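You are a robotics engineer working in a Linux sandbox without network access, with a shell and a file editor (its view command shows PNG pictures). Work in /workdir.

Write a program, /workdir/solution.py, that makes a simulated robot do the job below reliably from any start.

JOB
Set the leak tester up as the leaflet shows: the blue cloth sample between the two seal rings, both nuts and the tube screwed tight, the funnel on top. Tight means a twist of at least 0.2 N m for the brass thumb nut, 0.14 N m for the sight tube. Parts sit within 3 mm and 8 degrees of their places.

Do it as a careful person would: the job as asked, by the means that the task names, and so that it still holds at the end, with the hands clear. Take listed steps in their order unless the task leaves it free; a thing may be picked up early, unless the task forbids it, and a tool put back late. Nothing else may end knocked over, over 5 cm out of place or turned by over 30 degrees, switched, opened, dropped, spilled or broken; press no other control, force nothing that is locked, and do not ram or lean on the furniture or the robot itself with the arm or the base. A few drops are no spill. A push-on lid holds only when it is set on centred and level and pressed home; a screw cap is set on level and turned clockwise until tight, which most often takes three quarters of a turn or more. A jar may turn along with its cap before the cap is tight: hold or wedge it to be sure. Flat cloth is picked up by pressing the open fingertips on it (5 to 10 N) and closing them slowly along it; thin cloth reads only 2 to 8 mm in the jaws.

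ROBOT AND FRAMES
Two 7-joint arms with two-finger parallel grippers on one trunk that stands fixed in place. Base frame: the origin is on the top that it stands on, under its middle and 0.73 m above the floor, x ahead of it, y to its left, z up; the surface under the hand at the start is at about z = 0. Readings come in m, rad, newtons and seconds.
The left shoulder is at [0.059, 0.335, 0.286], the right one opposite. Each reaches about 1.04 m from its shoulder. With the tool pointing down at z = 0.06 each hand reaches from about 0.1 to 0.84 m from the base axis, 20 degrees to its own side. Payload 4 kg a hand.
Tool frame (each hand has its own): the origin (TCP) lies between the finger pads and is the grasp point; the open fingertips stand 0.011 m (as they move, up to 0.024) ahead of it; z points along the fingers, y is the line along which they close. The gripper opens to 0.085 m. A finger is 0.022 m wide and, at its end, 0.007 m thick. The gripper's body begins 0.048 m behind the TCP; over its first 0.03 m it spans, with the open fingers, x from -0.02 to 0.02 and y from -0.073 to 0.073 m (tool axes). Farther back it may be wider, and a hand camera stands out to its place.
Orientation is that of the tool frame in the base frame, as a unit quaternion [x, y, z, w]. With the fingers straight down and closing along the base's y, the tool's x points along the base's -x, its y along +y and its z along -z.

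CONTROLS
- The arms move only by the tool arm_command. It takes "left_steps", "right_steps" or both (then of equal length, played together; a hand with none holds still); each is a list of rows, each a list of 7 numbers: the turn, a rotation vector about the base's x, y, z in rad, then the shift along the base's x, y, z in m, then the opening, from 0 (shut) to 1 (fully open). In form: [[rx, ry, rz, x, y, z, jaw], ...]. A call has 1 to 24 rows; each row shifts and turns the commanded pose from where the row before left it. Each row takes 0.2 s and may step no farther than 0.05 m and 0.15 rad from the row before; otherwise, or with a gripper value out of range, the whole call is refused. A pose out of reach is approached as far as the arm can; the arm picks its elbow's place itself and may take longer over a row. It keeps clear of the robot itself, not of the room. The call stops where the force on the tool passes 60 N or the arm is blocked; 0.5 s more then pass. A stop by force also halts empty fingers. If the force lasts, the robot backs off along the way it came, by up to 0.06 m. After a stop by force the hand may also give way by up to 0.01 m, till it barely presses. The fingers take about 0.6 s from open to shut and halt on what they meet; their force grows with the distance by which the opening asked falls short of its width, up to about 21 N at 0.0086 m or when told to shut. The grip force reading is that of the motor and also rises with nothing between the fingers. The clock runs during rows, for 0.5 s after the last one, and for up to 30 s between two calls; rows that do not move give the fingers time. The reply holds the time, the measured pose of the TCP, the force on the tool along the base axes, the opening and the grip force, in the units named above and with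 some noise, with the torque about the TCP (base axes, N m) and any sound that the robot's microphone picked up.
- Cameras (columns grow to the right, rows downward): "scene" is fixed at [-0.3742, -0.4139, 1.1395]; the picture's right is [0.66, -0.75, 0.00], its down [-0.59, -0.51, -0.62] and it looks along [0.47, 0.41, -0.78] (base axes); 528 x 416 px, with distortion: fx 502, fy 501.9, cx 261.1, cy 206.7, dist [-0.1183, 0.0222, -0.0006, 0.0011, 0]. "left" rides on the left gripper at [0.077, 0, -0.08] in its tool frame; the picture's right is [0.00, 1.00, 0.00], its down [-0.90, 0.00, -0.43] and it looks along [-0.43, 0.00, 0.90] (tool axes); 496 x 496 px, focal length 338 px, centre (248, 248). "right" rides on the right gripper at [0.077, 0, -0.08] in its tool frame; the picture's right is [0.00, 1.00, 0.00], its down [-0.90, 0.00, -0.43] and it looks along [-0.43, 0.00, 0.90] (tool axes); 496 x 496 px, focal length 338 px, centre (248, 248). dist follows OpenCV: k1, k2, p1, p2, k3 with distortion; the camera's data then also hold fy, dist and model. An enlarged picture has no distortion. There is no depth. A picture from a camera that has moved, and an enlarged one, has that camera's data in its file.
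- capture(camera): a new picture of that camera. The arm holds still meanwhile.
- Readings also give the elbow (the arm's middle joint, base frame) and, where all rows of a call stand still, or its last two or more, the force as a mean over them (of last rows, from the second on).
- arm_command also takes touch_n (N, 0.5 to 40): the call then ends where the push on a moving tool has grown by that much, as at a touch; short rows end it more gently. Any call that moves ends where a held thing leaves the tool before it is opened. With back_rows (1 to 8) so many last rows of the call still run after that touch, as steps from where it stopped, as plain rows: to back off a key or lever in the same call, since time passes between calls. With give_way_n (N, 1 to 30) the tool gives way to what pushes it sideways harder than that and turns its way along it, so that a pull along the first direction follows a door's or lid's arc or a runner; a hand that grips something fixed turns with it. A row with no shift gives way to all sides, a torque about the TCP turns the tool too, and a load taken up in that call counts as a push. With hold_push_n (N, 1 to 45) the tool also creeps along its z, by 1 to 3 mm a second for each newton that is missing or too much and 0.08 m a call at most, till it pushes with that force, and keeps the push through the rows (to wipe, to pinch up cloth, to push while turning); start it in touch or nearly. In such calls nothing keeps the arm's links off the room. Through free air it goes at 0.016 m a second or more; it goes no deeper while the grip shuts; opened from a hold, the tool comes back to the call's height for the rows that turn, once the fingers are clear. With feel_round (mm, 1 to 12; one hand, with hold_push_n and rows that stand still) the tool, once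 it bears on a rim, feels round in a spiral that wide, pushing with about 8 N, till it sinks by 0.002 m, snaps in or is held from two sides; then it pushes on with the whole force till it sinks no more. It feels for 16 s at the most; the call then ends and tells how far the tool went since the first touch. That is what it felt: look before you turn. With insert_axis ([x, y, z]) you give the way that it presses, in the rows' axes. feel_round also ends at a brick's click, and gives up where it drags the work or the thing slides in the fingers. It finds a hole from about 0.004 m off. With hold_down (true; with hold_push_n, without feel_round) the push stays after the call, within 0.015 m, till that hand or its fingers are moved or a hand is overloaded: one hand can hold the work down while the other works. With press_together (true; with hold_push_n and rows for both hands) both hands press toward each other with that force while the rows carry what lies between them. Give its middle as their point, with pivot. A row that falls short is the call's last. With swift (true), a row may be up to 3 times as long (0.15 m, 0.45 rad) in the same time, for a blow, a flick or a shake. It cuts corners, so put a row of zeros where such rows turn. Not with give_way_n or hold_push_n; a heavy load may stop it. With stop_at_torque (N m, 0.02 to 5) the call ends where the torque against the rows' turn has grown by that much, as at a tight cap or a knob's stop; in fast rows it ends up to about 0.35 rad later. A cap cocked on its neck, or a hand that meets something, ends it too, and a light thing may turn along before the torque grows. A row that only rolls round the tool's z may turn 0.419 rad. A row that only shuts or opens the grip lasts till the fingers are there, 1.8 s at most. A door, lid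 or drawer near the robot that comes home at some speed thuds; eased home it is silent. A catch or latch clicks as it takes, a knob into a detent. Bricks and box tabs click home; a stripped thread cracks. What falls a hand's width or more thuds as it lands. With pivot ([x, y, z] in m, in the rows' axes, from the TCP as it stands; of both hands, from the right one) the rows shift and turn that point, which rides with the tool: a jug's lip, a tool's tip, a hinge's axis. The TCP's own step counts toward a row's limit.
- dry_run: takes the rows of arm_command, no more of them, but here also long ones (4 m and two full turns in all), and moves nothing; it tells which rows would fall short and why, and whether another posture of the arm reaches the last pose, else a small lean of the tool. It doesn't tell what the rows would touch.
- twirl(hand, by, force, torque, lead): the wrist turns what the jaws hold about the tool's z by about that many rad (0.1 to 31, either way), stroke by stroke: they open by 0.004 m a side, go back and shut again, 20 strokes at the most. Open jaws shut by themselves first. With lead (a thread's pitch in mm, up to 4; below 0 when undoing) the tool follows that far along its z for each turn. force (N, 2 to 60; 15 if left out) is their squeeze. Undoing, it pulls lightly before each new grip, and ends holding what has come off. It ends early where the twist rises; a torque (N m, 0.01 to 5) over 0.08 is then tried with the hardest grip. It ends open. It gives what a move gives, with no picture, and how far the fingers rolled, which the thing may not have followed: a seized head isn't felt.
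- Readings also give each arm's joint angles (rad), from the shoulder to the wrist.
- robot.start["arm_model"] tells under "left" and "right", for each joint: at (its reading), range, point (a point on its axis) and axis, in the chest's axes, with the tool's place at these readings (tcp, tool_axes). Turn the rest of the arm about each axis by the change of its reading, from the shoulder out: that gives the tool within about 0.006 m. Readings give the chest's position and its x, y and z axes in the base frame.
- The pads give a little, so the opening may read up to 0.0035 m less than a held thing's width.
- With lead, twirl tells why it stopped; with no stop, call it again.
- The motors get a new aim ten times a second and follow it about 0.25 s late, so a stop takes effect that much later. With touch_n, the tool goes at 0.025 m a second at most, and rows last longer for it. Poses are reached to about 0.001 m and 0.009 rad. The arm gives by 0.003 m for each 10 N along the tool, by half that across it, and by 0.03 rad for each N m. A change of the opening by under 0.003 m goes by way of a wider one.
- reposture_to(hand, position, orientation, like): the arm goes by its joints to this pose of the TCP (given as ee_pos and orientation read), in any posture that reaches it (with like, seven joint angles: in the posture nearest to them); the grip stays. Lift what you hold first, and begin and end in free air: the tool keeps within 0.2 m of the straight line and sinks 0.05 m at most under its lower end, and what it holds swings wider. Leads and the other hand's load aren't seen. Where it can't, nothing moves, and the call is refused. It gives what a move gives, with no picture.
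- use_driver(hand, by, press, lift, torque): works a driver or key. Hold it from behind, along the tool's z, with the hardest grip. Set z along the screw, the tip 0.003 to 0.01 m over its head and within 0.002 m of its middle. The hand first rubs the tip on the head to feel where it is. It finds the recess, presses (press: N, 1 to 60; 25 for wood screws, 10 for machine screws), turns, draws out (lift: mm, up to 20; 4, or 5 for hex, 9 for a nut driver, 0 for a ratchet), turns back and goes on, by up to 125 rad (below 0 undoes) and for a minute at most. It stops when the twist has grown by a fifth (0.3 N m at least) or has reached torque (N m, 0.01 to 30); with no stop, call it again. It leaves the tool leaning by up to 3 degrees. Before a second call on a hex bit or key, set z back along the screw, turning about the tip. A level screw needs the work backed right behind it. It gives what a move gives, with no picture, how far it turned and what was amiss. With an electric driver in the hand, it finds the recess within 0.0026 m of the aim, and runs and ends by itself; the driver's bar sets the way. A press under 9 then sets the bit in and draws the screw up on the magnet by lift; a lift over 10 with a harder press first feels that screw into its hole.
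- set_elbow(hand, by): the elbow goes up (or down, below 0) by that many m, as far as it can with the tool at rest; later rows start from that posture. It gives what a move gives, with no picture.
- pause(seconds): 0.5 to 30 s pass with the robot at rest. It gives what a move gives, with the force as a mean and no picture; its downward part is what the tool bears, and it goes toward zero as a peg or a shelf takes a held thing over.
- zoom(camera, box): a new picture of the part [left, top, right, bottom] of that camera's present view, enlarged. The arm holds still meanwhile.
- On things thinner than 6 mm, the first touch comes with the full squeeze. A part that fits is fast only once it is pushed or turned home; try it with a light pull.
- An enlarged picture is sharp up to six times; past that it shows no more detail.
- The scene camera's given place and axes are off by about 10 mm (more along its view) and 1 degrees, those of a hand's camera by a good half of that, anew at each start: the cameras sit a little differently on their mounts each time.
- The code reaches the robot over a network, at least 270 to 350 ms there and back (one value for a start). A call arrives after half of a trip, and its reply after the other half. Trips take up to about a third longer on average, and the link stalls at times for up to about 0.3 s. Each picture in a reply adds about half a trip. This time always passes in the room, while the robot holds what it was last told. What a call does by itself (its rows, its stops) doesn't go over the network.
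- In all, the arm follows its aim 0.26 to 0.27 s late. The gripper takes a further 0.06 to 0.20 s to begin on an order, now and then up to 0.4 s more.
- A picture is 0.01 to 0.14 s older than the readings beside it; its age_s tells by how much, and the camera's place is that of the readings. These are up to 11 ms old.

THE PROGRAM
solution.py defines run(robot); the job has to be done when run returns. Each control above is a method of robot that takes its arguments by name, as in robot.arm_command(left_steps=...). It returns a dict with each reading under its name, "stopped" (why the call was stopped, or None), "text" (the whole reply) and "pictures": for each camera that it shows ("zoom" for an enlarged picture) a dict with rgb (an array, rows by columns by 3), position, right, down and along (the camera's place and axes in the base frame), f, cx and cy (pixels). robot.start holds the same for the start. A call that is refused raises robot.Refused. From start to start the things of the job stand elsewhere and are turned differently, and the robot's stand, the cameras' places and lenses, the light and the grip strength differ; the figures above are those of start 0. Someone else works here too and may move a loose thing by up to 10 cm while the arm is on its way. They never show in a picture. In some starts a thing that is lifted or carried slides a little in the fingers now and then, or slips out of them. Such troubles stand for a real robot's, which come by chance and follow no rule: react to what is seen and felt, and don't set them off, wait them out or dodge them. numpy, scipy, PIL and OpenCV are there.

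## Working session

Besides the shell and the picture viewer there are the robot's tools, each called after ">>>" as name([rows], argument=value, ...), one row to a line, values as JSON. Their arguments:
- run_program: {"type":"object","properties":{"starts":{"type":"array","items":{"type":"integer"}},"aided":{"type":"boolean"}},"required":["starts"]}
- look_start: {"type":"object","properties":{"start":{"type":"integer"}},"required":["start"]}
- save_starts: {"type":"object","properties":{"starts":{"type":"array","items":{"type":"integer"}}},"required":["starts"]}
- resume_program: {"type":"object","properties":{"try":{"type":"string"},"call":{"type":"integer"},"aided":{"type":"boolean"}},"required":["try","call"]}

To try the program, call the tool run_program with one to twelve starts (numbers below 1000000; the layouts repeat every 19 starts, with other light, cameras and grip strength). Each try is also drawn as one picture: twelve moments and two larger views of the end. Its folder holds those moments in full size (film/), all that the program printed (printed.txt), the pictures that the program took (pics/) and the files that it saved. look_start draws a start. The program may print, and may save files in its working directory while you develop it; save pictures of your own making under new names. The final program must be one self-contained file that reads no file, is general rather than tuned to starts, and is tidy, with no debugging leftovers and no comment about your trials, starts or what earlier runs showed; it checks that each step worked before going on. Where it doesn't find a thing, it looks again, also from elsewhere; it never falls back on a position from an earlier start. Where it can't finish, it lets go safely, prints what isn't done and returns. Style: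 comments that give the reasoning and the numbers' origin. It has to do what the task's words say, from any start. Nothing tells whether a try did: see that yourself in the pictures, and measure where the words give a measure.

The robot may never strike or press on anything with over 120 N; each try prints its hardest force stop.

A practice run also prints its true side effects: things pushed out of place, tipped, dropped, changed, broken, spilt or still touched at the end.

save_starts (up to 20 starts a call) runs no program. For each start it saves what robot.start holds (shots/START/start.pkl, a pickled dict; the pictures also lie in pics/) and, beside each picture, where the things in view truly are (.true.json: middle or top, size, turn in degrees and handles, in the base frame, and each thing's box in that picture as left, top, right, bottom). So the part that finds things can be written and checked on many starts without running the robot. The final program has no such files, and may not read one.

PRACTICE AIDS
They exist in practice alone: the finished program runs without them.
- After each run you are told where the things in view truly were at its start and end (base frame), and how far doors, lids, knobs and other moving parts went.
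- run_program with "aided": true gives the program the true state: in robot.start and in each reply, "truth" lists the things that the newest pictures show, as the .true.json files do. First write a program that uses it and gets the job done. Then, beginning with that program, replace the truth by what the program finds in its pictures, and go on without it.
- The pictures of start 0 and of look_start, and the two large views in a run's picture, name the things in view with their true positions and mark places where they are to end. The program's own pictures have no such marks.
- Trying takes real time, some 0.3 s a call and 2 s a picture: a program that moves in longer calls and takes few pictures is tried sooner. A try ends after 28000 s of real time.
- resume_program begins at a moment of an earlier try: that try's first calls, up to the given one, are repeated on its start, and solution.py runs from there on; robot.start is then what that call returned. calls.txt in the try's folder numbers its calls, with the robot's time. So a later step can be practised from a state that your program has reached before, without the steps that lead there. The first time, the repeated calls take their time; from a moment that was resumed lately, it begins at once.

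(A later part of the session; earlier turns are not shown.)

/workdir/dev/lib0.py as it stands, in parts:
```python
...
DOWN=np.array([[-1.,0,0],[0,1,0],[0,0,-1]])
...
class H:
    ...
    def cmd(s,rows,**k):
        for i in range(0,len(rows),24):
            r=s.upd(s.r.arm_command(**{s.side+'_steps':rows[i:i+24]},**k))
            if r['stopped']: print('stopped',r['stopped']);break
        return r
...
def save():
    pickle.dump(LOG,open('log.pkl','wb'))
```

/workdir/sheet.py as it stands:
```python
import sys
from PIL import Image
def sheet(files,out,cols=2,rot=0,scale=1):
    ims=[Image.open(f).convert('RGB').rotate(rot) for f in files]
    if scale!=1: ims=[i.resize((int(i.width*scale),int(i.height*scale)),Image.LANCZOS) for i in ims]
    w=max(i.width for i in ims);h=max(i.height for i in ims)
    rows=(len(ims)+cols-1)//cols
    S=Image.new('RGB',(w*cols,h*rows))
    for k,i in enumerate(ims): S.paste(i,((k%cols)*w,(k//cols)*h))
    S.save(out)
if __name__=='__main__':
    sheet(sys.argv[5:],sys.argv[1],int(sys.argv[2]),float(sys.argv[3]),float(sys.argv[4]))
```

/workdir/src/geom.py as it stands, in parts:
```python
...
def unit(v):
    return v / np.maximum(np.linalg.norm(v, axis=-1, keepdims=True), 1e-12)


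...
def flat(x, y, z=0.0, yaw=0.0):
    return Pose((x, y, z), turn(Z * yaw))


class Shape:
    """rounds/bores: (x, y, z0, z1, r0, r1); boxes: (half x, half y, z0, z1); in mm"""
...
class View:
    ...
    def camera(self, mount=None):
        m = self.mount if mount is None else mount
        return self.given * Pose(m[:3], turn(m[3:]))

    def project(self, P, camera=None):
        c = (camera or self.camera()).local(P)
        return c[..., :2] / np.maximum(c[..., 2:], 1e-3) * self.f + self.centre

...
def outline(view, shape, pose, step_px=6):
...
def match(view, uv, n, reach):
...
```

```bash
cd /workdir; cut -c1-170 runs/004_start0/printed.txt | sed 's/  */ /g' | head -120
```

```text
right go [ 0.3 -0.4 0.3] err [-0.1 -2.4 1. ] [0. 0. 0.] q [-1.545, 0.698, -2.061, 1.965, 0.602, 1.555, 2.496] f [-0.5 0.7 0. ] t 4.5 []
left go [0.335 0.124 0.2029] err [-0.4 -0.1 -1. ] [-0.002 0. 0. ] q [-0.028, 0.325, -0.848, 1.967, 0.295, 0.976, 2.182] f [ 0.2 -0.5 -0.1] t 6.4 []
 still [ 0.1 0.2 -0.5] [0. 0. 0.] [-0.4 0.3 -0.7] 7.4 [0.1878, 0.342, 0.6839]
 still [ 0. 0.2 -0.6] [0. 0. 0.] [-0.3 0.6 -0.9] 8.4 [0.1908, 0.342, 0.6855]
 still [ 0. 0.2 -0.6] [0. 0. 0.] [ 0. -1. 0.] 10.2 [0.1908, 0.3408, 0.6832]
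left go [0.335 0.124 0.2029] err [0. 0. 0.5] [0. 0. 0.] q [-0.035, 0.323, -0.85, 1.963, 0.291, 0.979, 2.187] f [ 0.7 -0.4 0.1] t 11.2 []
 still [-0.1 0. 0.4] [0. 0. 0.] [-0.2 1. -0.1] 12.3 [0.1908, 0.3408, 0.6832]
left go [0.335 0.124 0.2029] err [ 1.5 -0.2 0.5] [0. 0. 0.] q [-0.033, 0.326, -0.848, 1.96, 0.293, 0.981, 2.187] f [-1.1 0.3 -0.6] t 13.3 []
 still [ 1.3 -0.3 0.4] [0. 0. 0.] [ 0. -0.2 -0.2] 14.3 [0.1873, 0.3408, 0.6853]
left go [0.3822 0.124 0.2889] err [ 1.1 -0.5 -2.2] [0.002 0.003 0.002] q [-0.061, 0.527, -0.846, 1.452, 0.182, 1.548, 2.363] f [-0.3 0.2 -0.4] t 17.1 []
 still [ 0.7 -0.2 -2.6] [0. 0.001 0.002] [-0.1 0.2 -0.5] 18.1 [0.2672, 0.3465, 0.6534]
 still [ 0.7 -0.2 -2.5] [0. 0.001 0.002] [-0.4 0.3 0. ] 19.2 [0.2672, 0.3465, 0.6534]
 still [ 0.7 -0.2 -2.6] [0. 0.001 0.002] [-0.4 0.5 0.9] 21.0 [0.2672, 0.3465, 0.6534]
left go [0.3822 0.124 0.2889] err [-0.2 -1. 1. ] [0. 0.001 0.002] q [-0.059, 0.524, -0.848, 1.447, 0.182, 1.557, 2.36] f [-0.1 0.2 0.4] t 22.0 []
 still [-0.1 -1. 0.7] [0. 0.001 0.002] [ 0.2 -0.4 -0.2] 23.0 [0.2641, 0.3494, 0.6536]
left go [0.3822 0.124 0.2889] err [-1.2 0.6 0.5] [ 0.001 0.001 -0.006] q [-0.066, 0.518, -0.848, 1.454, 0.176, 1.553, 2.356] f [ 0.4 0.5 -0.9] t 24.1 []
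 still [-1.3 0.5 0.5] [ 0.001 0.001 -0.006] [-0.8 0. 0.1] 25.1 [0.2649, 0.3514, 0.6551]
left go [0.3725 0.1141 0.1307] err [-0.3 2. 2.7] [ 0.006 -0.006 -0.003] q [0.164, 0.475, -0.581, 1.974, 0.347, 0.794, 1.599] f [-0.2 -0.5 -0.6] t 28.5 []
 still [0. 2.2 3.2] [ 0.008 -0.004 -0.001] [ 0. -0.2 -0.3] 29.5 [0.2488, 0.3058, 0.6614]
 still [0. 2.2 3.1] [ 0.008 -0.004 -0.001] [ 0. -0.3 -0.3] 30.5 [0.2488, 0.3058, 0.6614]
 still [0. 2.2 3.1] [ 0.008 -0.004 -0.001] [ 0.7 0.5 -0.1] 32.3 [0.2488, 0.3058, 0.6614]
left go [0.3725 0.1141 0.1307] err [ 0.3 -0.9 -0.1] [-0.008 -0.002 -0.001] q [0.19, 0.485, -0.569, 1.965, 0.363, 0.798, 1.576] f [-0.7 -0.1 0.4] t 33.3 []
 still [ 0.1 -0.9 -0.1] [-0.005 -0.004 -0.001] [ 0. -0.7 0.2] 34.4 [0.2509, 0.3, 0.6588]
left go [0.3725 0.1141 0.1307] err [-0.4 -0.4 -0.2] [ 0.001 0.003 -0.001] q [0.183, 0.478, -0.571, 1.977, 0.363, 0.782, 1.578] f [0. 0.2 0.4] t 35.4 []
 still [-0.4 -0.4 0. ] [ 0.001 0.003 -0.001] [-0.4 -0.8 0. ] 36.4 [0.2514, 0.3024, 0.6618]
left go [0.3604 0.0555 0.248 ] err [-1.2 0.9 -1. ] [-0.002 0.003 0.002] q [0.365, 0.335, -0.503, 1.702, 0.18, 1.15, 1.026] f [-0.5 -0.1 1.1] t 39.7 []
 still [-1.3 1.1 -0.6] [-0.003 0.001 0.005] [ 0.1 0.3 -0.1] 40.7 [0.1912, 0.2875, 0.6841]
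 still [-1.2 1.1 -0.5] [-0.003 0.001 0.005] [-0.1 0.2 0.1] 41.7 [0.1912, 0.2875, 0.6841]
left go [0.3875 0.1064 0.1307] err [-0.1 -0.7 -2. ] [ 0.001 -0.001 0.001] q [0.344, 0.473, -0.346, 1.929, 0.218, 0.778, 0.731] f [-0.3 -0.5 0. ] t 44.9 []
 still [-0. -0.7 -1.5] [ 0.001 -0.001 0.001] [ 0.6 -0.8 -0.3] 45.9 [0.2409, 0.2727, 0.6631]
 still [-0. -0.7 -1.6] [ 0.001 -0.001 0.001] [-0.5 0.3 -0.1] 46.9 [0.2409, 0.2727, 0.6631]
left go [0.4328 0.0611 0.2571] err [-0.1 -1.5 0.1] [-0.001 -0.002 -0.001] q [0.471, 0.417, -0.229, 1.506, 0.096, 1.232, 0.229] f [-0.6 0.1 0.6] t 50.0 []
 still [ 0.1 -1.2 0.1] [ 0.002 -0.001 0.001] [-0.7 0.5 0.1] 51.1 [0.2099, 0.2601, 0.6696]
 still [ 0.1 -1.2 0. ] [ 0.002 -0.001 0.001] [-0.2 -1.7 -0.1] 52.1 [0.2099, 0.2601, 0.6696]
left go [0.3887 0.1232 0.2691] err [1.2 3. 1. ] [ 0.001 -0.002 -0.003] q [0.436, 0.044, -0.152, 1.99, 0.068, 0.815, -0.188] f [-0.3 -0.4 -0.3] t 55.4 []
 still [1.1 2.9 0.7] [-0.003 -0.005 0.001] [-1.2 -0.1 0. ] 56.4 [0.0795, 0.326, 0.7063]
 still [1.1 2.9 0.7] [-0.003 -0.005 0.001] [ 0.3 -0.2 -0.7] 57.4 [0.0795, 0.326, 0.7063]
left go [0.4311 0.0275 0.179 ] err [ 0.6 -2.8 0.5] [ 0. 0.007 -0.004] q [0.628, 0.735, -0.246, 1.265, 0.258, 1.45, 0.232] f [ 0.2 -0.4 0.2] t 61.0 []
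 still [ 0.7 -2.5 0.4] [ 0.001 0.004 -0.005] [-0.8 0.2 -0.2] 62.0 [0.2895, 0.1718, 0.5961]
 still [ 0.7 -2.4 0.4] [ 0.001 0.004 -0.005] [-0.3 0.7 0.2] 63.0 [0.2895, 0.1718, 0.5961]
left go [0.3906 0.1297 0.2097] err [-0.2 0.7 0.2] [0.002 0.002 0.002] q [-0.204, 0.431, -0.707, 1.817, -0.03, 1.021, 1.702] f [0.6 0.1 0.4] t 67.2 []
 still [-0.3 0.8 0.4] [0.002 0.002 0.002] [-0.3 -0.6 -0.2] 68.4 [0.2288, 0.3713, 0.6729]
 still [-0.4 0.8 0.3] [0.002 0.002 0.002] [-0.5 0.3 0.2] 69.4 [0.2288, 0.3713, 0.6729]
left go [0.36 0.3 0.25] err [-0.8 -2.2 -0.3] [0. 0. 0.001] q [-0.478, 0.087, -0.623, 1.986, 0.058, 1.087, 1.976] f [0.6 0.3 0.3] t 72.7 []
left go [0.3948 0.3094 0.1257] err [ 2.1 3. -1.5] [ 0.001 -0.004 -0.001] q [-0.295, 0.393, -0.442, 2.114, 0.257, 0.691, 1.325] f [-0.3 -0.7 -0.8] t 74.3 []
 still [ 1.9 3.3 -1.1] [0. 0. 0.001] [ 0. -0.5 0.2] 75.8 [0.2081, 0.3819, 0.6754]
left go [0.4386 0.2685 0.1027] err [-0.8 -1.2 0.1] [-0.008 -0.002 -0.001] q [0.344, 0.735, -0.051, 1.635, 0.312, 1.23, 0.379] f [ 0.4 0. -0.3] t 78.9 []
 still [-0.7 -1.3 0.2] [-0.002 -0. -0. ] [1. 0.2 0.6] 80.3 [0.3271, 0.2384, 0.5975]
left go [0.3728 0.4674 0.1297] err [ 0.5 1.3 -1.7] [0.001 0.001 0.001] q [-0.965, 0.454, -0.719, 2.091, 0.436, 0.747, 1.611] f [-0.4 0.8 0.2] t 83.7 []
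 still [ 0.8 1.1 -1.3] [-0.001 -0.001 -0.003] [-0.6 0. -0.1] 85.0 [0.1604, 0.4818, 0.6668]
left go [0.4166 0.4265 0.1067] err [-0.6 -1.9 1.7] [ 0.005 -0.001 -0. ] q [-0.038, 0.637, -0.133, 1.833, 0.51, 1.084, 0.525] f [ 0.7 0.1 -0.7] t 88.2 []
 still [-0.8 -1.9 1.6] [0.006 0. 0.002] [-0.7 0.3 -0.2] 89.6 [0.3087, 0.3467, 0.6247]
left go [0.3 0.5 0.25] err [0.4 2.3 2.3] [-0.004 0.001 0. ] q [-0.621, 0.037, 0.003, 2.012, 0.002, 1.089, 0.967] f [-0.1 -0.4 -0.8] t 92.5 []
left go [0.1737 0.472 0.1658] err [-3.2 -1.9 -0.7] [ 0.006 -0.004 -0.002] q [-0.754, -0.084, 0.147, 2.478, 0.016, 0.754, 0.831] f [-0.3 -1.3 -1. ] t 94.1 []
 still [-2.6 -1.7 0.1] [ 0.004 -0.006 -0.002] [0.1 0.3 0.5] 95.5 [0.0292, 0.3088, 0.7057]
left go [0.3 0.5 0.25] err [ 0.8 -0.2 -3.8] [-0.002 0.002 -0.004] q [-0.593, 0.042, 0.028, 2.028, -0.002, 1.07, 0.96] f [ 0.3 0.5 -0.3] t 98.5 []
left go [0.206 0.5335 0.14 ] err [ 0.5 -0.2 1. ] [0.005 0.003 0.003] q [-0.714, 0.421, 0.234, 2.046, -0.028, 1.08, 0.209] f [ 0.8 -0.4 0.3] t 101.1 []
 still [ 0.5 -0.2 1. ] [0.005 0.003 0.003] [-0.9 -0.8 0.6] 102.5 [0.1876, 0.4504, 0.6716]
left go [0.3 0.5 0.25] err [ 0.4 -1.3 2.2] [-0.002 -0.002 -0.002] q [-0.613, 0.033, 0.002, 2.016, 0.003, 1.091, 0.953] f [-0.1 1.9 0.9] t 106.6 []
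left go [0.3 0.6 0.25] err [ 1.5 2.1 -0.5] [0.007 0.003 0.006] q [-0.812, 0.197, 0.051, 1.834, -0.017, 1.114, 2.018] f [ 0.8 -0.2 0.1] t 108.8 []
gap 0.0853 0.0
left go [0.3 0.6 0.035] err [-1.1 0.7 -0.4] [0.004 0.002 0.003] q [-0.841, 0.6, 0.019, 2.136, -0.038, 0.408, 2.037] f [0.2 0.2 0.2] t 113.3 []
stopped stopped in row 13 (left hand): the force on the tool changed by as much as was asked; the commanded pose now lies on the row's line, as far along as the tool got
touch 1 0.0853 [0.2983 0.5996 0.011 ] [ 0.3 0.2 -0.2] stopped in row 13 (left hand): the force on the tool changed by as much as was asked; the commanded pose now lies o
 still [0.1 0.2 0. ] [0. 0. 0.] [-0.3 -0.6 0.3] 118.5 [0.2261, 0.5266, 0.6186]
left go [0.3 0.6 0.05] err [-0.4 0. 0.2] [-0.006 -0.001 -0.007] q [-0.824, 0.559, 0.028, 2.131, -0.024, 0.45, 2.005] f [0.2 0.4 0.8] t 119.5 []
gap 0.0591 0.1
left go [0.3 0.6 0.035] err [ 0.8 -0.2 0.2] [-0. -0.004 0.003] q [-0.826, 0.599, 0.023, 2.135, -0.021, 0.408, 2.007] f [-0.4 -0.4 0. ] t 123.4 []
stopped stopped in row 11 (left hand): the force on the tool changed by as much as was asked; the commanded pose now lies on the row's line, as far along as the tool got
touch 0.7 0.0591 [0.3004 0.6002 0.0191] [ 0.1 -0.1 0.7] stopped in row 11 (left hand): the force on the tool changed by as much as was asked; the commanded pose now lies
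 still [0. 0. 0.] [0. 0. 0.] [-0.1 -0.2 0.5] 128.3 [0.2251, 0.5187, 0.6222]
left go [0.3 0.6 0.05] err [-1.1 -0.9 -1.1] [-0.002 0.011 0.003] q [-0.852, 0.559, 0.003, 2.143, -0.016, 0.433, 2.012] f [-0.1 -0.3 -0.2] t 129.3 []
gap 0.0424 0.0
left go [0.3 0.6 0.035] err [0.1 0.8 0.4] [-0.002 -0.006 0.003] q [-0.834, 0.6, 0.014, 2.131, -0.009, 0.414, 1.998] f [ 0.1 -0.4 0.7] t 133.1 []
stopped stopped in row 9 (left hand): the force on the tool changed by as much as was asked; the commanded pose now lies on the row's line, as far along as the tool got
touch 0.5 0.0424 [0.3015 0.6009 0.0223] [-0.9 -0.1 0.6] stopped in row 9 (left hand): the force on the tool changed by as much as was asked; the commanded pose now lies 
 still [0. 0. 0.] [-0.001 -0.002 0. ] [-0.2 0.6 0.2] 137.6 [0.2237, 0.5191, 0.623]
left go [0.3 0.6 0.05] err [-2.1 0.8 1.2] [0.004 0.002 0.002] q [-0.86, 0.557, -0.003, 2.128, -0.003, 0.457, 2.004] f [ 0.8 0.4 -0.2] t 138.6 []
gap 0.025 0.0
left go [0.3 0.6 0.035] err [ 0.3 -0.5 -0.4] [0.004 0.002 0.002] q [-0.852, 0.6, -0.003, 2.135, -0.003, 0.408, 1.995] f [ 0. -0.2 -0.3] t 142.3 []
stopped stopped in row 7 (left hand): the force on the tool changed by as much as was asked; the commanded pose now lies on the row's line, as far along as the tool got
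touch 0.3 0.025 [0.3023 0.5995 0.0238] [-0.4 -0.2 0.3] stopped in row 7 (left hand): the force on the tool changed by as much as was asked; the commanded pose now lies o
 still [-0.1 0. 0. ] [0. 0. 0.] [ 0.4 -0.3 0.4] 146.6 [0.2189, 0.5186, 0.6257]
left go [0.3 0.6 0.05] err [-0.7 -1.7 1.2] [-0.005 -0.004 -0.007] q [-0.838, 0.555, 0.005, 2.133, 0.007, 0.454, 1.972] f [-0.6 0. 0. ] t 147.6 []
gap 0.0 15.7
left go [0.3 0.6 0.035] err [-1.3 1.1 -0.8] [0.003 0.001 0.002] q [-0.864, 0.6, -0.01, 2.136, 0.007, 0.405, 1.991] f [ 0.5 -0.2 -1. ] t 151.3 []
stopped stopped in row 7 (left hand): the force on the tool changed by as much as was asked; the commanded pose now lies on the row's line, as far along as the tool got
touch 0 0.0 [0.3003 0.6012 0.024 ] [-0.6 -1. -0.4] stopped in row 7 (left hand): the force on the tool changed by as much as was asked; the commanded pose now lies on th
 still [0.1 0.1 0.1] [0. 0. 0.] [-0.6 -0.4 0.6] 155.4 [0.2188, 0.5224, 0.6269]
left go [0.3 0.6 0.05] err [-1.4 -0.4 0.5] [0.002 0.003 0.002] q [-0.866, 0.559, -0.017, 2.133, 0.014, 0.449, 1.983] f [ 0.2 0.6 -0.4] t 156.4 []
clock: 154.0
left_ee_pos: [0.3003, 0.6012, 0.024]
left_orientation: [0.841, -0.541, 0.002, 0.0]
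left_contact_force: [-0.6, -1.0, -0.4]
left_moment: [-0.02, 0.0, 0.0]
left_finger_gap: 0.0
left_finger_force: 15.3
left_joint angles: [-0.86, 0.628, -0.01, 2.138, 0.009, 0.374, 1.986]
left_elbow: [0.2188, 0.5224, 0.6269]
right_ee_pos: [0.2998, -0.4025, 0.301]
right_orientation: [0.0, 1.0, 0.0, 0.0]
right_contact_force: [-0.7, 0.0, 0.3]
right_moment: [0.04, 0.01, -0.01]
right_finger_gap: 0.0852
right_finger_force: 0.0
right_joint angles: [-1.543, 0.698, -2.063, 1.967, 0.604, 1.555, 2.494]
right_elbow: [0.0545, -0.5969, 0.6137]
left joints allow a turn about the tool's z of: [2.269, -6.283]
chest position: [0.0001, 0.0, 0.2858]
chest axes: [[1.0, 0.0, 0.0], [0.0, 1.0, 0.0], [0.0, 0.0, 1.0]]
stopped in row 7 (left hand): the force on the tool changed by as much as was asked; the commanded pose now lies on the row's line, as far along as the tool got
gap 0.043 0.1
left go [0.3 0.6 0.25] err [-0.1 -0.5 0.7] [0.002 0.003 0.003] q [-0.878, 0.188, -0.035, 1.84, 0.003, 1.112, 1.988] f [-0.1 0.2 -1.4] t 159.7 []
left go [0.35 0.3 0.25] err [3.9 3. 1.3] [-0.004 -0. -0.006] q [-0.365, 0.058, -0.478, 2.0, 0.035, 1.091, 2.009] f [0.3 0.1 0.3] t 162.9 []
left go [0.35 0.1 0.17] err [-4.1 -3.7 -4.6] [ 0. -0.008 0.006] q [0.136, 0.431, -0.73, 1.951, 0.358, 0.897, 2.101] f [-0.4 0.8 -1.7] t 165.4 []
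 still [0.5 0.2 0.2] [ 0.002 0.002 -0.002] [-1. -0.6 0. ] 167.6 [0.231, 0.3141, 0.669]
right go [ 0.3 -0.3 0.3] err [-0.3 0.4 1.1] [0. 0. 0.] q [-1.358, 0.506, -2.028, 1.984, 0.456, 1.414, 2.34] f [0.8 0.6 0.5] t 169.8 []
right go [ 0.3 -0.3 0.3] err [ 0.3 0.3 -0.4] [0. 0. 0.] q [-1.354, 0.506, -2.023, 1.988, 0.457, 1.41, 2.34] f [ 0. 0.6 -0.5] t 170.8 []
right go [ 0.35 -0.2 0.26] err [-0.1 -0.4 -1.2] [-0.004 0.004 0.001] q [-1.314, 1.576, -1.74, 2.196, 0.447, 0.789, 2.649] f [ 0.5 -0.8 0.8] t 173.6 []
 still [ 0. -0.5 0. ] [ 0.004 -0.001 0.002] [0. 0.3 0.3] 175.0 [0.1538, -0.738, 0.2918]
```

```bash
cd /workdir; cat > dev/e3.py <<'EOF'
def run(robot):
    L=H(robot,'left')
    c=L.p.copy()
    def mv(d,n=1,z=0,w=(0,0,0),**k):
        nonlocal c
        d=np.array(d)/1000
        r=L.cmd([[*map(float,np.array(w)/n),*map(float,d/n),1]]*n+[[0,0,0,0,0,0,1]]*z,**k); c=c+d
        return np.round((L.p-c)*1e3,1).tolist()+[int(x) for x in np.round(Rot.from_matrix(L.R@DOWN.T).as_rotvec()*1e3)]
    print(mv([-80,0,-100],5,3))
    for name,d,n,z,k in [('z.05',[0,0,-.05],1,0,{}),('z.3',[0,0,-.3],1,0,{}),('z2',[0,0,-2],1,0,{}),('z2+still',[0,0,-2],1,2,{}),('z4x4',[0,0,-4],4,0,{}),('x.3',[.3,0,0],1,0,{}),('touch',[0,0,-2],1,0,dict(touch_n=5)),('give',[0,0,-2],1,0,dict(give_way_n=5))]:
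        print(name,[mv(d,n,z,**k)[:3] for i in range(6)])
    print('rot',[mv([0,0,0],1,0,w=(0,0,.001*s)) for s in (1,-1,1,-1)])
    for i in range(3):
        print('before',mv([0,0,1]),L.last['clock'])
        print('creep',mv([0,0,0],3,hold_push_n=5),L.last['clock'],L.last['stopped']); c[2]=L.p[2]
        print('still',mv([0,0,0],1))
        print('up',mv([0,0,60],2,1))
    print(L.last['text'][-300:])
EOF
cat dev/lib0.py dev/e3.py > solution.py
cat > dev/cal2.py <<'EOF'
import sys,pickle; sys.path.insert(0,'src')
from geom import *
log=pickle.load(open('runs/004_start0/log.pkl','rb'))
m=np.zeros(6)
V=[View(r['pictures']['zoom'],m) for t,r in log if t=='basez']+[View(r['pictures']['left'],m) for t,r in log if t=='base']
sift=cv2.SIFT_create(1500)
F=[sift.detectAndCompute(cv2.cvtColor(v.rgb,cv2.COLOR_RGB2GRAY),None) for v in V]
bf=cv2.BFMatcher()
pairs=[]
def rays(v,uv,mm):
    c=v.camera(mm);return c.p,unit(np.c_[(uv-v.centre-.25)/v.f,np.ones(len(uv))]@c.R.T)
def gap(i,j,a,b,mm):
    p,d=rays(V[i],a,mm);q,e=rays(V[j],b,mm);n=unit(np.cross(d,e));return n@(q-p)*1e3
for i in range(len(V)):
  for j in range(i):
    if i%9==j%9: continue
    ms=[a for a,b in bf.knnMatch(F[i][1],F[j][1],k=2) if a.distance<.65*b.distance]
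    if len(ms)<15: continue
    a=np.array([F[i][0][x.queryIdx].pt for x in ms]);b=np.array([F[j][0][x.trainIdx].pt for x in ms])
    ok=np.linalg.norm(a-b,axis=1)>3
    pairs.append((i,j,a[ok],b[ok]))
s=least_squares(lambda x:np.concatenate([gap(*p,x) for p in pairs]),m,loss='cauchy',f_scale=1,x_scale=1e-3)
s=least_squares(lambda x:np.concatenate([gap(*p,x) for p in pairs]),s.x,loss='cauchy',f_scale=.2,x_scale=1e-3)
print(np.round(s.x*1e3,2),np.median(abs(s.fun)),len(s.fun))
print([(p[0],p[1],len(p[2]),round(float(np.median(gap(*p,s.x))),2)) for p in pairs if len(p[2])>20])
# ring
obs=[];VR=[View(r['pictures']['zoom'],m) for t,r in log if t=='ring']
for v in VR:
    g=v.image.mean(2);mask=(g>150).astype(np.uint8)
    cs,h=cv2.findContours(mask,cv2.RETR_CCOMP,cv2.CHAIN_APPROX_NONE)
    cs=sorted(cs,key=cv2.contourArea)[::-1][:2]
    obs.append([c[::10,0].astype(float) for c in cs])
def res(x):
    out=[]
    for v,o in zip(VR,obs):
        cam=v.camera(x[:6])
        for c,r in zip(o,x[9:11]):
            d=np.c_[(c-v.centre)/v.f,np.ones(len(c))]@cam.R.T
            p=cam.p+d*((x[8]-cam.p[2])/d[:,2:])
            out.append((np.linalg.norm(p[:,:2]-x[6:8],axis=1)-r)*1e3)
    return np.concatenate(out)
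s=least_squares(res,[0,0,0,0,0,0,.387,.124,.016,.024,.021],loss='soft_l1',f_scale=.1,x_scale=1e-3)
print(np.round(s.x*1e3,2),np.median(abs(s.fun)))
EOF
python3 dev/cal2.py; P=runs/004_start0/pics; ls $P | grep png | tr '\n' ' '
```

```text
[-4.58  1.17 -2.2   0.12 -4.71  7.59] 0.19272336297835643 5193
[(1, 0, 58, -0.07), (2, 0, 62, -0.1), (2, 1, 62, -0.22), (3, 0, 60, -0.25), (3, 1, 82, -0.41), (3, 2, 70, -0.2), (4, 0, 48, 0.04), (4, 1, 74, -0.09), (4, 2, 68, -0.03), (4, 3, 79, 0.02), (5, 0, 54, -0.06), (5, 1, 75, -0.06), (5, 2, 54, -0.04), (5, 3, 72, 0.03), (5, 4, 79, -0.07), (6, 0, 49, 0.15), (6, 1, 81, 0.15), (6, 2, 54, 0.02), (6, 3, 75, -0.1), (6, 4, 89, 0.0), (6, 5, 89, -0.06), (7, 0, 27, -0.12), (7, 1, 51, -0.1), (7, 2, 25, 0.04), (7, 3, 52, 0.27), (7, 4, 60, -0.05), (7, 5, 87, -0.1), (7, 6, 56, -0.12), (8, 0, 71, -0.11), (8, 1, 92, -0.14), (8, 2, 73, -0.12), (8, 3, 94, -0.18), (8, 4, 78, 0.07), (8, 5, 83, 0.03), (8, 6, 95, 0.1), (8, 7, 52, 0.01), (9, 1, 25, -0.21), (9, 2, 28, -0.02), (9, 3, 25, -0.36), (10, 2, 26, -1.92), (10, 9, 74, -0.06), (11, 0, 22, -0.04), (11, 1, 27, -0.02), (11, 3, 21, -0.19), (11, 4, 21, 0.14), (11, 8, 21, 0.1), (11, 9, 36, -0.09), (11, 10, 21, -0.04), (12, 0, 38, 17.35), (12, 1, 31, 0.52), (12, 2, 35, -12.04), (12, 4, 22, 0.0), (12, 6, 24, -0.2), (12, 9, 48, -0.27), (12, 10, 38, -0.44), (13, 0, 46, 0.08), (13, 1, 69, -0.05), (13, 2, 56, -0.06), (13, 3, 82, 0.02), (13, 5, 60, -0.06), (13, 6, 59, 0.05), (13, 7, 44, -0.01), (13, 8, 63, 0.09), (13, 11, 32, -0.06), (13, 12, 26, 0.06), (14, 0, 25, -101.56), (14, 1, 33, 0.09), (14, 2, 34, -30.88), (14, 6, 22, -0.01), (14, 10, 30, -0.02), (14, 12, 27, 0.09), (15, 0, 39, -112.03), (15, 1, 46, 8.12), (15, 2, 40, -29.35), (15, 9, 38, 0.12), (15, 10, 80, 0.28), (15, 12, 37, -0.1), (15, 14, 39, -0.12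), (16, 0, 31, -37.8), (16, 1, 21, 0.04), (16, 12, 21, 0.15), (16, 14, 27, -0.02), (17, 0, 48, -75.69), (17, 1, 37, 0.1), (17, 2, 27, 0.0), (17, 3, 22, -0.28), (17, 6, 26, 0.01), (17, 9, 44, -0.09), (17, 10, 49, -0.15), (17, 11, 27, -0.01), (17, 12, 60, -0.18), (17, 13, 28, -0.08), (17, 14, 34, 0.06), (17, 15, 50, 0.13), (17, 16, 35, 0.04)]
[ -4.46   1.57  -1.08   1.    -4.93  11.38 387.99 124.28  20.49  24.5
  21.88] 0.1264168769868606
000_left.png 000_right.png 000_scene.png 012_left.png 013_zoom.png 014_zoom.png 025_left.png 026_zoom.png 027_zoom.png 038_left.png 039_zoom.png 040_zoom.png 045_left.png 046_zoom.png 047_zoom.png 052_left.png 053_zoom.png 054_zoom.png 059_left.png 060_zoom.png 061_zoom.png 066_left.png 067_zoom.png 068_zoom.png 073_left.png 074_zoom.png 075_zoom.png 080_left.png 081_zoom.png 082_zoom.png 087_left.png 088_zoom.png 092_left.png 093_zoom.png 097_left.png 098_zoom.png 101_left.png 102_zoom.png 107_left.png 109_zoom.png 110_zoom.png 115_left.png 116_zoom.png 117_zoom.png 124_left.png 132_left.png 141_left.png 149_left.png 157_left.png 173_right.png 176_right.png 
```

>>> run_program(starts=[0])

```text
start 0: the program ran to its end; ended at 77 s after 65 calls; force stops 0; side effects: none; picture: runs/005_start0/film.png
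truly, at the start (base frame, m): tester base middle [0.387, 0.124, 0.049], turned 94.0 degrees; drip cup middle [0.279, 0.314, 0.013], turned 17.0 degrees; spacer post middle [0.239, 0.094, 0.02], turned -11.0 degrees; spacer post middle [0.218, 0.225, 0.02], turned 91.0 degrees; seal ring middle [0.249, -0.086, 0.019], turned -77.0 degrees; seal ring middle [0.279, -0.223, 0.019], turned -77.0 degrees; sample hoop middle [0.264, -0.155, 0.019], turned -77.0 degrees; socket plate middle [0.374, 0.485, 0.011], turned -25.0 degrees; funnel middle [0.346, -0.182, 0.034], turned -77.0 degrees; brass thumb nut middle [0.396, 0.327, 0.007], turned 36.0 degrees; brass thumb nut middle [0.358, 0.384, 0.007], turned -118.0 degrees; sight tube middle [0.326, -0.054, 0.078], turned -104.0 degrees; tester leaflet middle [0.564, 0.198, 0.133], turned -91.0 degrees; parts board middle [0.3, -0.147, 0.014], turned -77.0 degrees
truly, at the end (base frame, m): tester base middle [0.387, 0.124, 0.049], turned 94.0 degrees; drip cup middle [0.279, 0.314, 0.013], turned 17.0 degrees; spacer post middle [0.239, 0.094, 0.02], turned -11.0 degrees; spacer post middle [0.218, 0.225, 0.02], turned 91.0 degrees; seal ring middle [0.249, -0.086, 0.019], turned -77.0 degrees; seal ring middle [0.279, -0.223, 0.019], turned -77.0 degrees; sample hoop middle [0.264, -0.155, 0.019], turned -77.0 degrees; socket plate middle [0.374, 0.485, 0.011], turned -25.0 degrees; funnel middle [0.346, -0.182, 0.034], turned -77.0 degrees; brass thumb nut middle [0.396, 0.327, 0.007], turned 36.0 degrees; brass thumb nut middle [0.358, 0.384, 0.007], turned -118.0 degrees; sight tube middle [0.326, -0.054, 0.078], turned -104.0 degrees; tester leaflet middle [0.564, 0.198, 0.133], turned -91.0 degrees; parts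 board middle [0.3, -0.147, 0.014], turned -77.0 degrees
[-1.3, -0.6, 2.3, 0, 0, 0]
z.05 [[-1.4, -0.5, 0.9], [-0.5, 0.2, 0.3], [-0.5, 0.1, 0.5], [-0.5, 0.1, 0.5], [0.9, -0.2, 0.3], [0.8, -0.1, 0.5]]
z.3 [[0.8, 0.1, -0.4], [0.4, 0.6, -0.0], [0.4, 0.5, 0.3], [-0.7, 0.0, 0.3], [-0.6, 0.0, 0.6], [-0.4, 0.1, -0.3]]
z2 [[0.2, -0.8, -0.2], [0.1, -0.8, -0.2], [-1.4, -0.4, -0.2], [0.0, -0.8, -0.1], [-0.4, -0.3, 0.6], [-0.4, -0.3, 0.2]]
z2+still [[-0.6, -0.2, 0.6], [-0.4, -0.5, -0.2], [-0.3, -0.5, -0.0], [-0.1, -0.5, 0.1], [-0.3, -0.8, 1.1], [0.6, 0.0, 0.9]]
z4x4 [[-0.5, 0.4, 0.0], [-0.2, 1.6, -0.4], [0.3, -0.1, -0.3], [-0.4, -0.4, -0.4], [0.2, 0.2, -0.4], [1.1, -0.7, -0.7]]
x.3 [[0.1, 0.3, 0.4], [-0.2, 0.2, 0.3], [-0.5, 0.2, 0.3], [0.2, 0.7, 0.6], [0.3, -0.2, 0.3], [-0.0, -0.2, 0.2]]
touch [[-0.0, 0.0, -0.8], [0.7, 0.7, -0.9], [-0.1, 0.0, -0.8], [0.3, -0.6, -0.4], [0.5, -0.3, -0.6], [0.9, -0.4, -1.0]]
give [[0.6, -0.4, -0.9], [1.0, -0.5, -1.2], [0.5, -0.2, -1.1], [0.8, -0.4, -0.5], [0.9, -0.6, -0.6], [0.8, -0.7, -0.5]]
rot [[0.8, -0.7, -0.3, 0, 0, 0], [0.8, -0.7, -0.3, 0, 0, 0], [1.0, -0.7, -1.8, 0, 0, 0], [0.4, 0.0, -1.4, 0, 0, 0]]
before [0.8, -0.5, -0.4, 0, 0, 0] 62.6
creep [0.9, -1.0, -6.6, 0, 0, 0] 64.0 None
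still [0.9, -1.0, 0.3, 0, 0, 0]
up [0.8, 0.3, 0.1, 0, 0, 0]
before [0.7, 0.1, 0.0, 0, 0, 0] 67.5
creep [0.6, 0.0, -5.4, 0, 0, 0] 69.0 None
still [0.6, 0.1, 0.1, 0, 0, 0]
up [2.0, -0.8, 3.0, 0, -2, 0]
before [2.0, -0.9, 1.8, 0, 0, 0] 72.5
creep [2.0, -0.6, -3.7, 0, 0, 0] 73.9 None
still [1.9, -0.7, 0.1, 0, 0, 0]
up [1.7, 0.4, -0.9, -2, 0, 0]
852
right_finger_force: 0.1
right_joint angles: [-0.077, 0.335, -0.728, 1.491, 0.223, 1.4, 2.48]
right_elbow: [0.193, -0.3481, 0.6857]
left joints allow a turn about the tool's z of: [1.571, -5.585]
chest position: [0.0001, 0.0, 0.2858]
chest axes: [[1.0, 0.0, 0.0], [0.0, 1.0, 0.0], [0.0, 0.0, 1.0]]
```

```bash
cd /workdir; P=runs/004_start0/pics; python3 sheet.py v/a.png 3 180 1 $P/088_zoom.png $P/093_zoom.png $P/098_zoom.png $P/102_zoom.png $P/109_zoom.png $P/117_zoom.png $P/157_left.png $P/173_right.png $P/176_right.png
```

```text
(no output)
```

View /workdir/v/a.png

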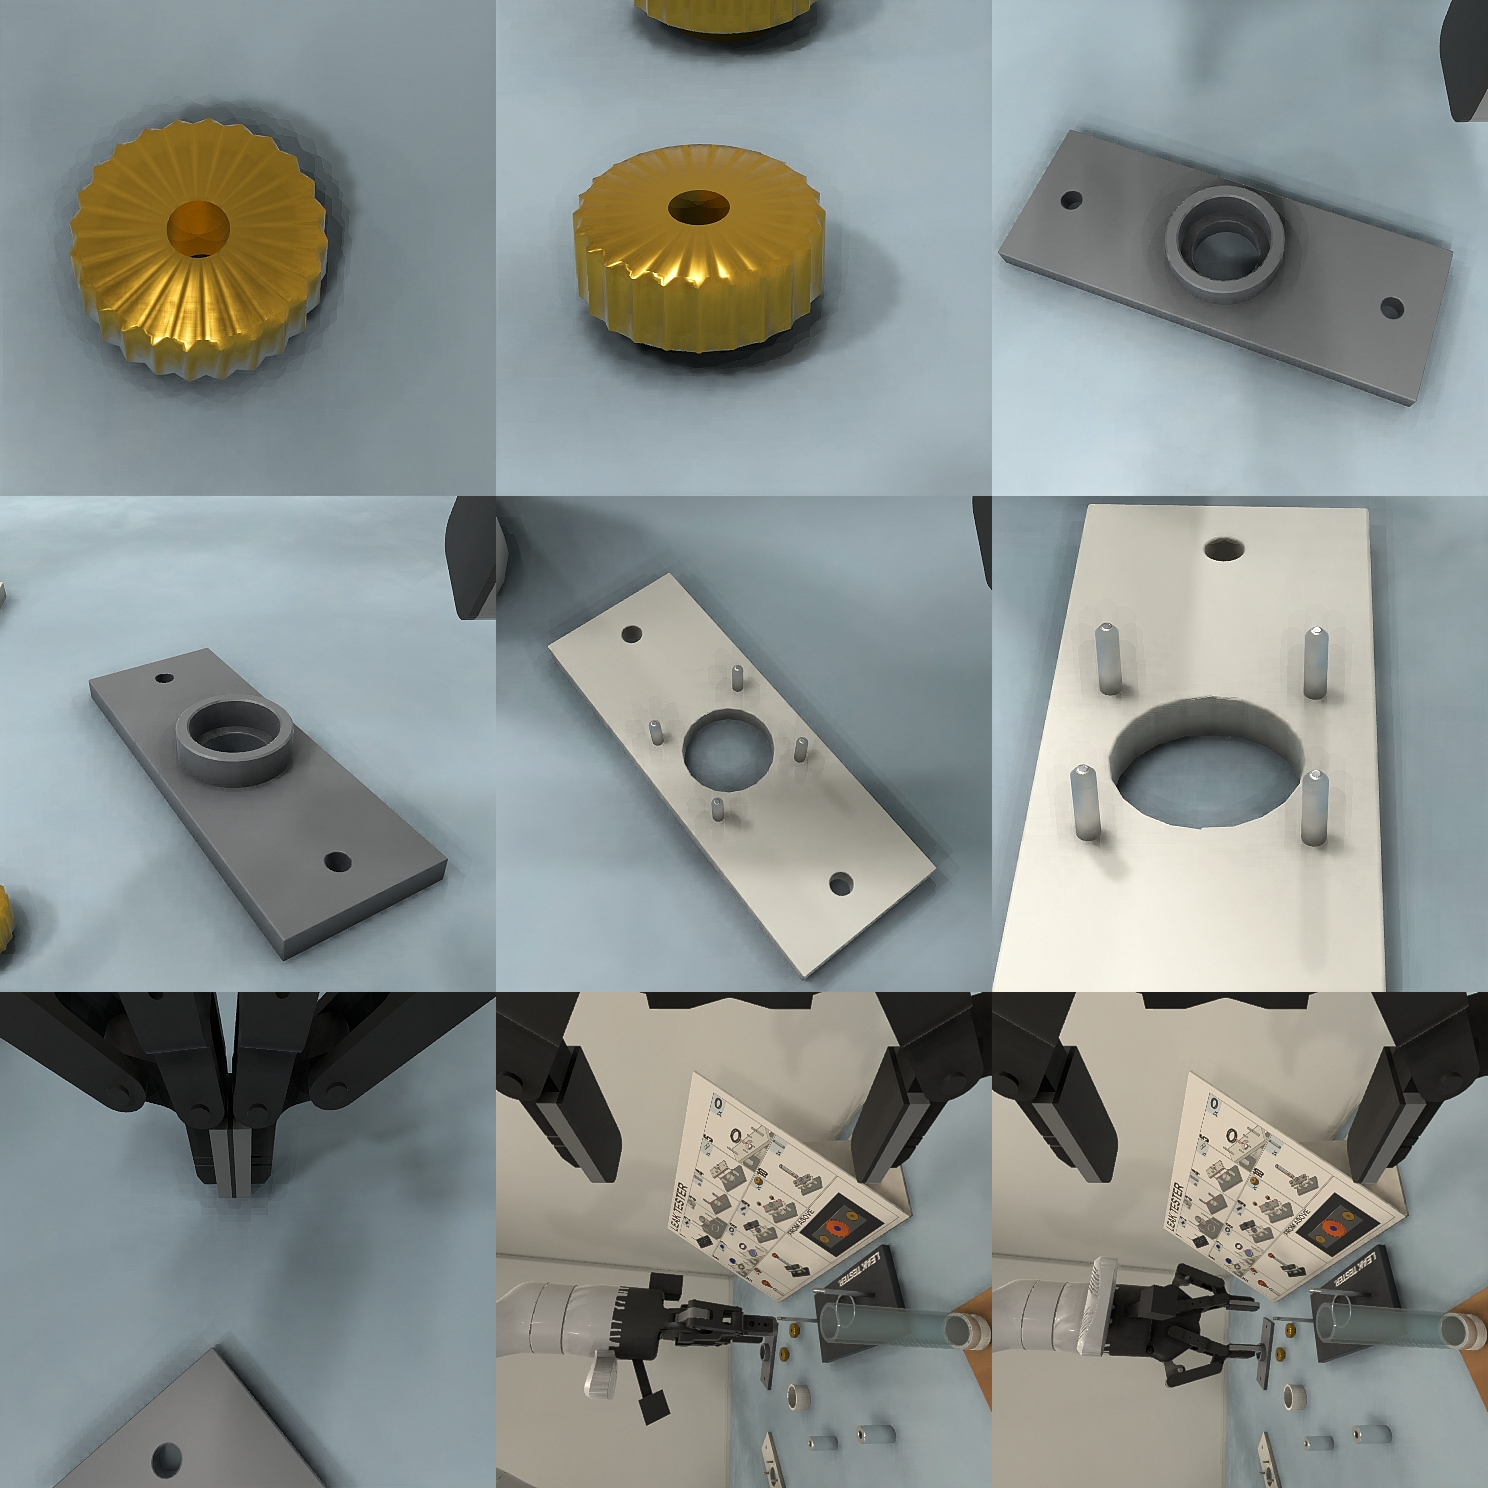

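```bash
cd /workdir; cat > dev/dims.py <<'EOF'
import sys,pickle; sys.path.insert(0,'src')
from geom import *
from PIL import Image
def draw(view,items,scale=2):
    im=cv2.resize(view.rgb,None,fx=scale,fy=scale,interpolation=cv2.INTER_CUBIC)
    for sh,pose in items:
        P,uv,n,I=outline(view,sh,pose)
        for u in uv: cv2.circle(im,tuple(np.round((u+.5)*scale*16-8).astype(int)),16,(255,0,0),-1,cv2.LINE_AA,4)
    return im
def tagfit(views,shape,pose,reach_mm):
    """per edge tag: median radial / vertical residual"""
    rows={}
    for v in views:
        P,uv,n,I=outline(v,shape,pose,4)
        sc=np.linalg.norm(v.camera().p-pose.p)/v.f*1e3
        off,g=match(v,uv,n,reach_mm/sc)
        for tag in set(I):
            k=(I==tag)&(g>1)
            if k.sum()<4: continue
            Q=P[k]
            if tag[0] in 'cs':
                c=np.vstack([shape.rounds,shape.bores])[int(tag[1:].split('_')[0])]
                D=[unit(np.c_[Q[:,:2]-c[:2],np.zeros(len(Q))]),Z]
            else:
                hx,hy=shape.boxes[0][:2]
                D=[np.outer(np.sign(Q[:,0])*(abs(Q[:,0])>hx-1e-6),X),np.outer(np.sign(Q[:,1])*(abs(Q[:,1])>hy-1e-6),Y),Z]
            J=np.column_stack([((v.project(pose(Q+1e-3*d))-uv[k])*n[k]).sum(1) for d in D])
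            rows.setdefault(str(tag),[]).append(np.c_[J,off[k],g[k]]*sc)
    for tag in sorted(rows):
        A=np.vstack(rows[tag]);J,b=A[:,:-2],A[:,-2]
        s=least_squares(lambda x:np.r_[J@x-b,x*.02],np.zeros(J.shape[1]),loss='cauchy',f_scale=.1)
        print('  ',tag,len(b),'d(r|x,y;z)',np.round(s.x,2),'res',np.round(np.median(abs(s.fun)),2),'g',np.round(np.median(A[:,-1]),1))
def fit(views,shape,x0,mkpose,reaches,mount=None):
    x=np.array(x0,float)
    for reach in reaches:
        obs=[]
        for v in views:
            pose=mkpose(x);P,uv,n,I=outline(v,shape,pose)
            sc=np.linalg.norm(v.camera().p-pose.p)/v.f*1e3
            off,g=match(v,uv,n,max(reach/sc,1.5));k=g>2
            obs.append((v,P[k],uv[k]+n[k]*off[k,None],n[k],sc))
        def res(y):
            pose=mkpose(y[:len(x)])
            return np.concatenate([((v.project(pose(P),v.camera(y[len(x):] if mount is not None else None))-uv)*n).sum(1)*sc for v,P,uv,n,sc in obs])
        s=least_squares(res,np.r_[x,mount] if mount is not None else x,loss='cauchy',f_scale=reach/5,x_scale=1e-3)
        x=s.x[:len(x)]
        if mount is not None: mount[:]=s.x[len(x):]
    print('fit',np.round(s.x*1e3,2),'med',np.median(abs(s.fun)).round(3))
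    return mkpose(x)
def zv(log,tag,m): return [View(r['pictures']['zoom'],m) for t,r in log if t==tag and 'zoom' in r['pictures']]
if __name__=='__main__':
    log=pickle.load(open('runs/004_start0/log.pkl','rb'));log3=pickle.load(open('runs/003_start0/log.pkl','rb'))
    m=np.array([-4.58,1.17,-2.2,0.12,-4.71,7.59])/1e3
    V=zv(log,'basez',m);VR=zv(log,'ring',m)
    sh=Shape(boxes=[(95,55,0,12)],rounds=[(0,0,12,20,24.5,24.5),(58,0,12,96,3,3),(-58,0,12,96,3,3),(58,0,96,98,3,1.7),(-58,0,96,98,3,1.7)],bores=[(0,0,12,20,21.5,21.5)])
    pose=fit(V+VR,sh,[.388,.1243,np.radians(94)],lambda x:flat(x[0],x[1],0,x[2]),[3,2,1])
    tagfit(V+VR,sh,pose,2)
    Image.fromarray(np.vstack([np.hstack([draw(W[i],[(sh,pose)],1.5) for i in (2,7)]) for W in (V,VR)])).save('v/a.png')
EOF
python3 dev/dims.py
```

```text
fit [ 388.01  124.5  1641.7 ] med 0.347
   b0 853 d(r|x,y;z) [ 0.06 -0.05  4.1 ] res 0.09 g 15.5
   b12 2975 d(r|x,y;z) [-0.02 -0.09  1.59] res 0.15 g 20.5
   c0_12.0 1223 d(r|x,y;z) [-0.2   1.55] res 0.43 g 11.2
   c0_20.0 2804 d(r|x,y;z) [ 0.25 -0.09] res 0.21 g 15.1
   c1_12.0 101 d(r|x,y;z) [ 0.1  -0.08] res 0.72 g 1.0
   c1_96.0 83 d(r|x,y;z) [-0.19  0.22] res 0.94 g 10.3
   c2_12.0 58 d(r|x,y;z) [0.06 0.94] res 0.71 g 6.8
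   c2_96.0 140 d(r|x,y;z) [ 0.15 -0.49] res 0.93 g 8.1
   c3_98.0 95 d(r|x,y;z) [0.38 0.41] res 0.52 g 10.2
   c4_98.0 126 d(r|x,y;z) [-0.14 -0.86] res 1.18 g 8.9
   c5_12.0 1421 d(r|x,y;z) [ 0.96 -0.13] res 0.45 g 8.7
   c5_20.0 2460 d(r|x,y;z) [ 0.33 -0.35] res 0.16 g 15.9
   s0 278 d(r|x,y;z) [0.05 0.  ] res 0.24 g 12.8
   s1 863 d(r|x,y;z) [-0.5  0. ] res 0.76 g 8.7
   s2 1237 d(r|x,y;z) [-0.08  0.  ] res 1.38 g 6.4
```

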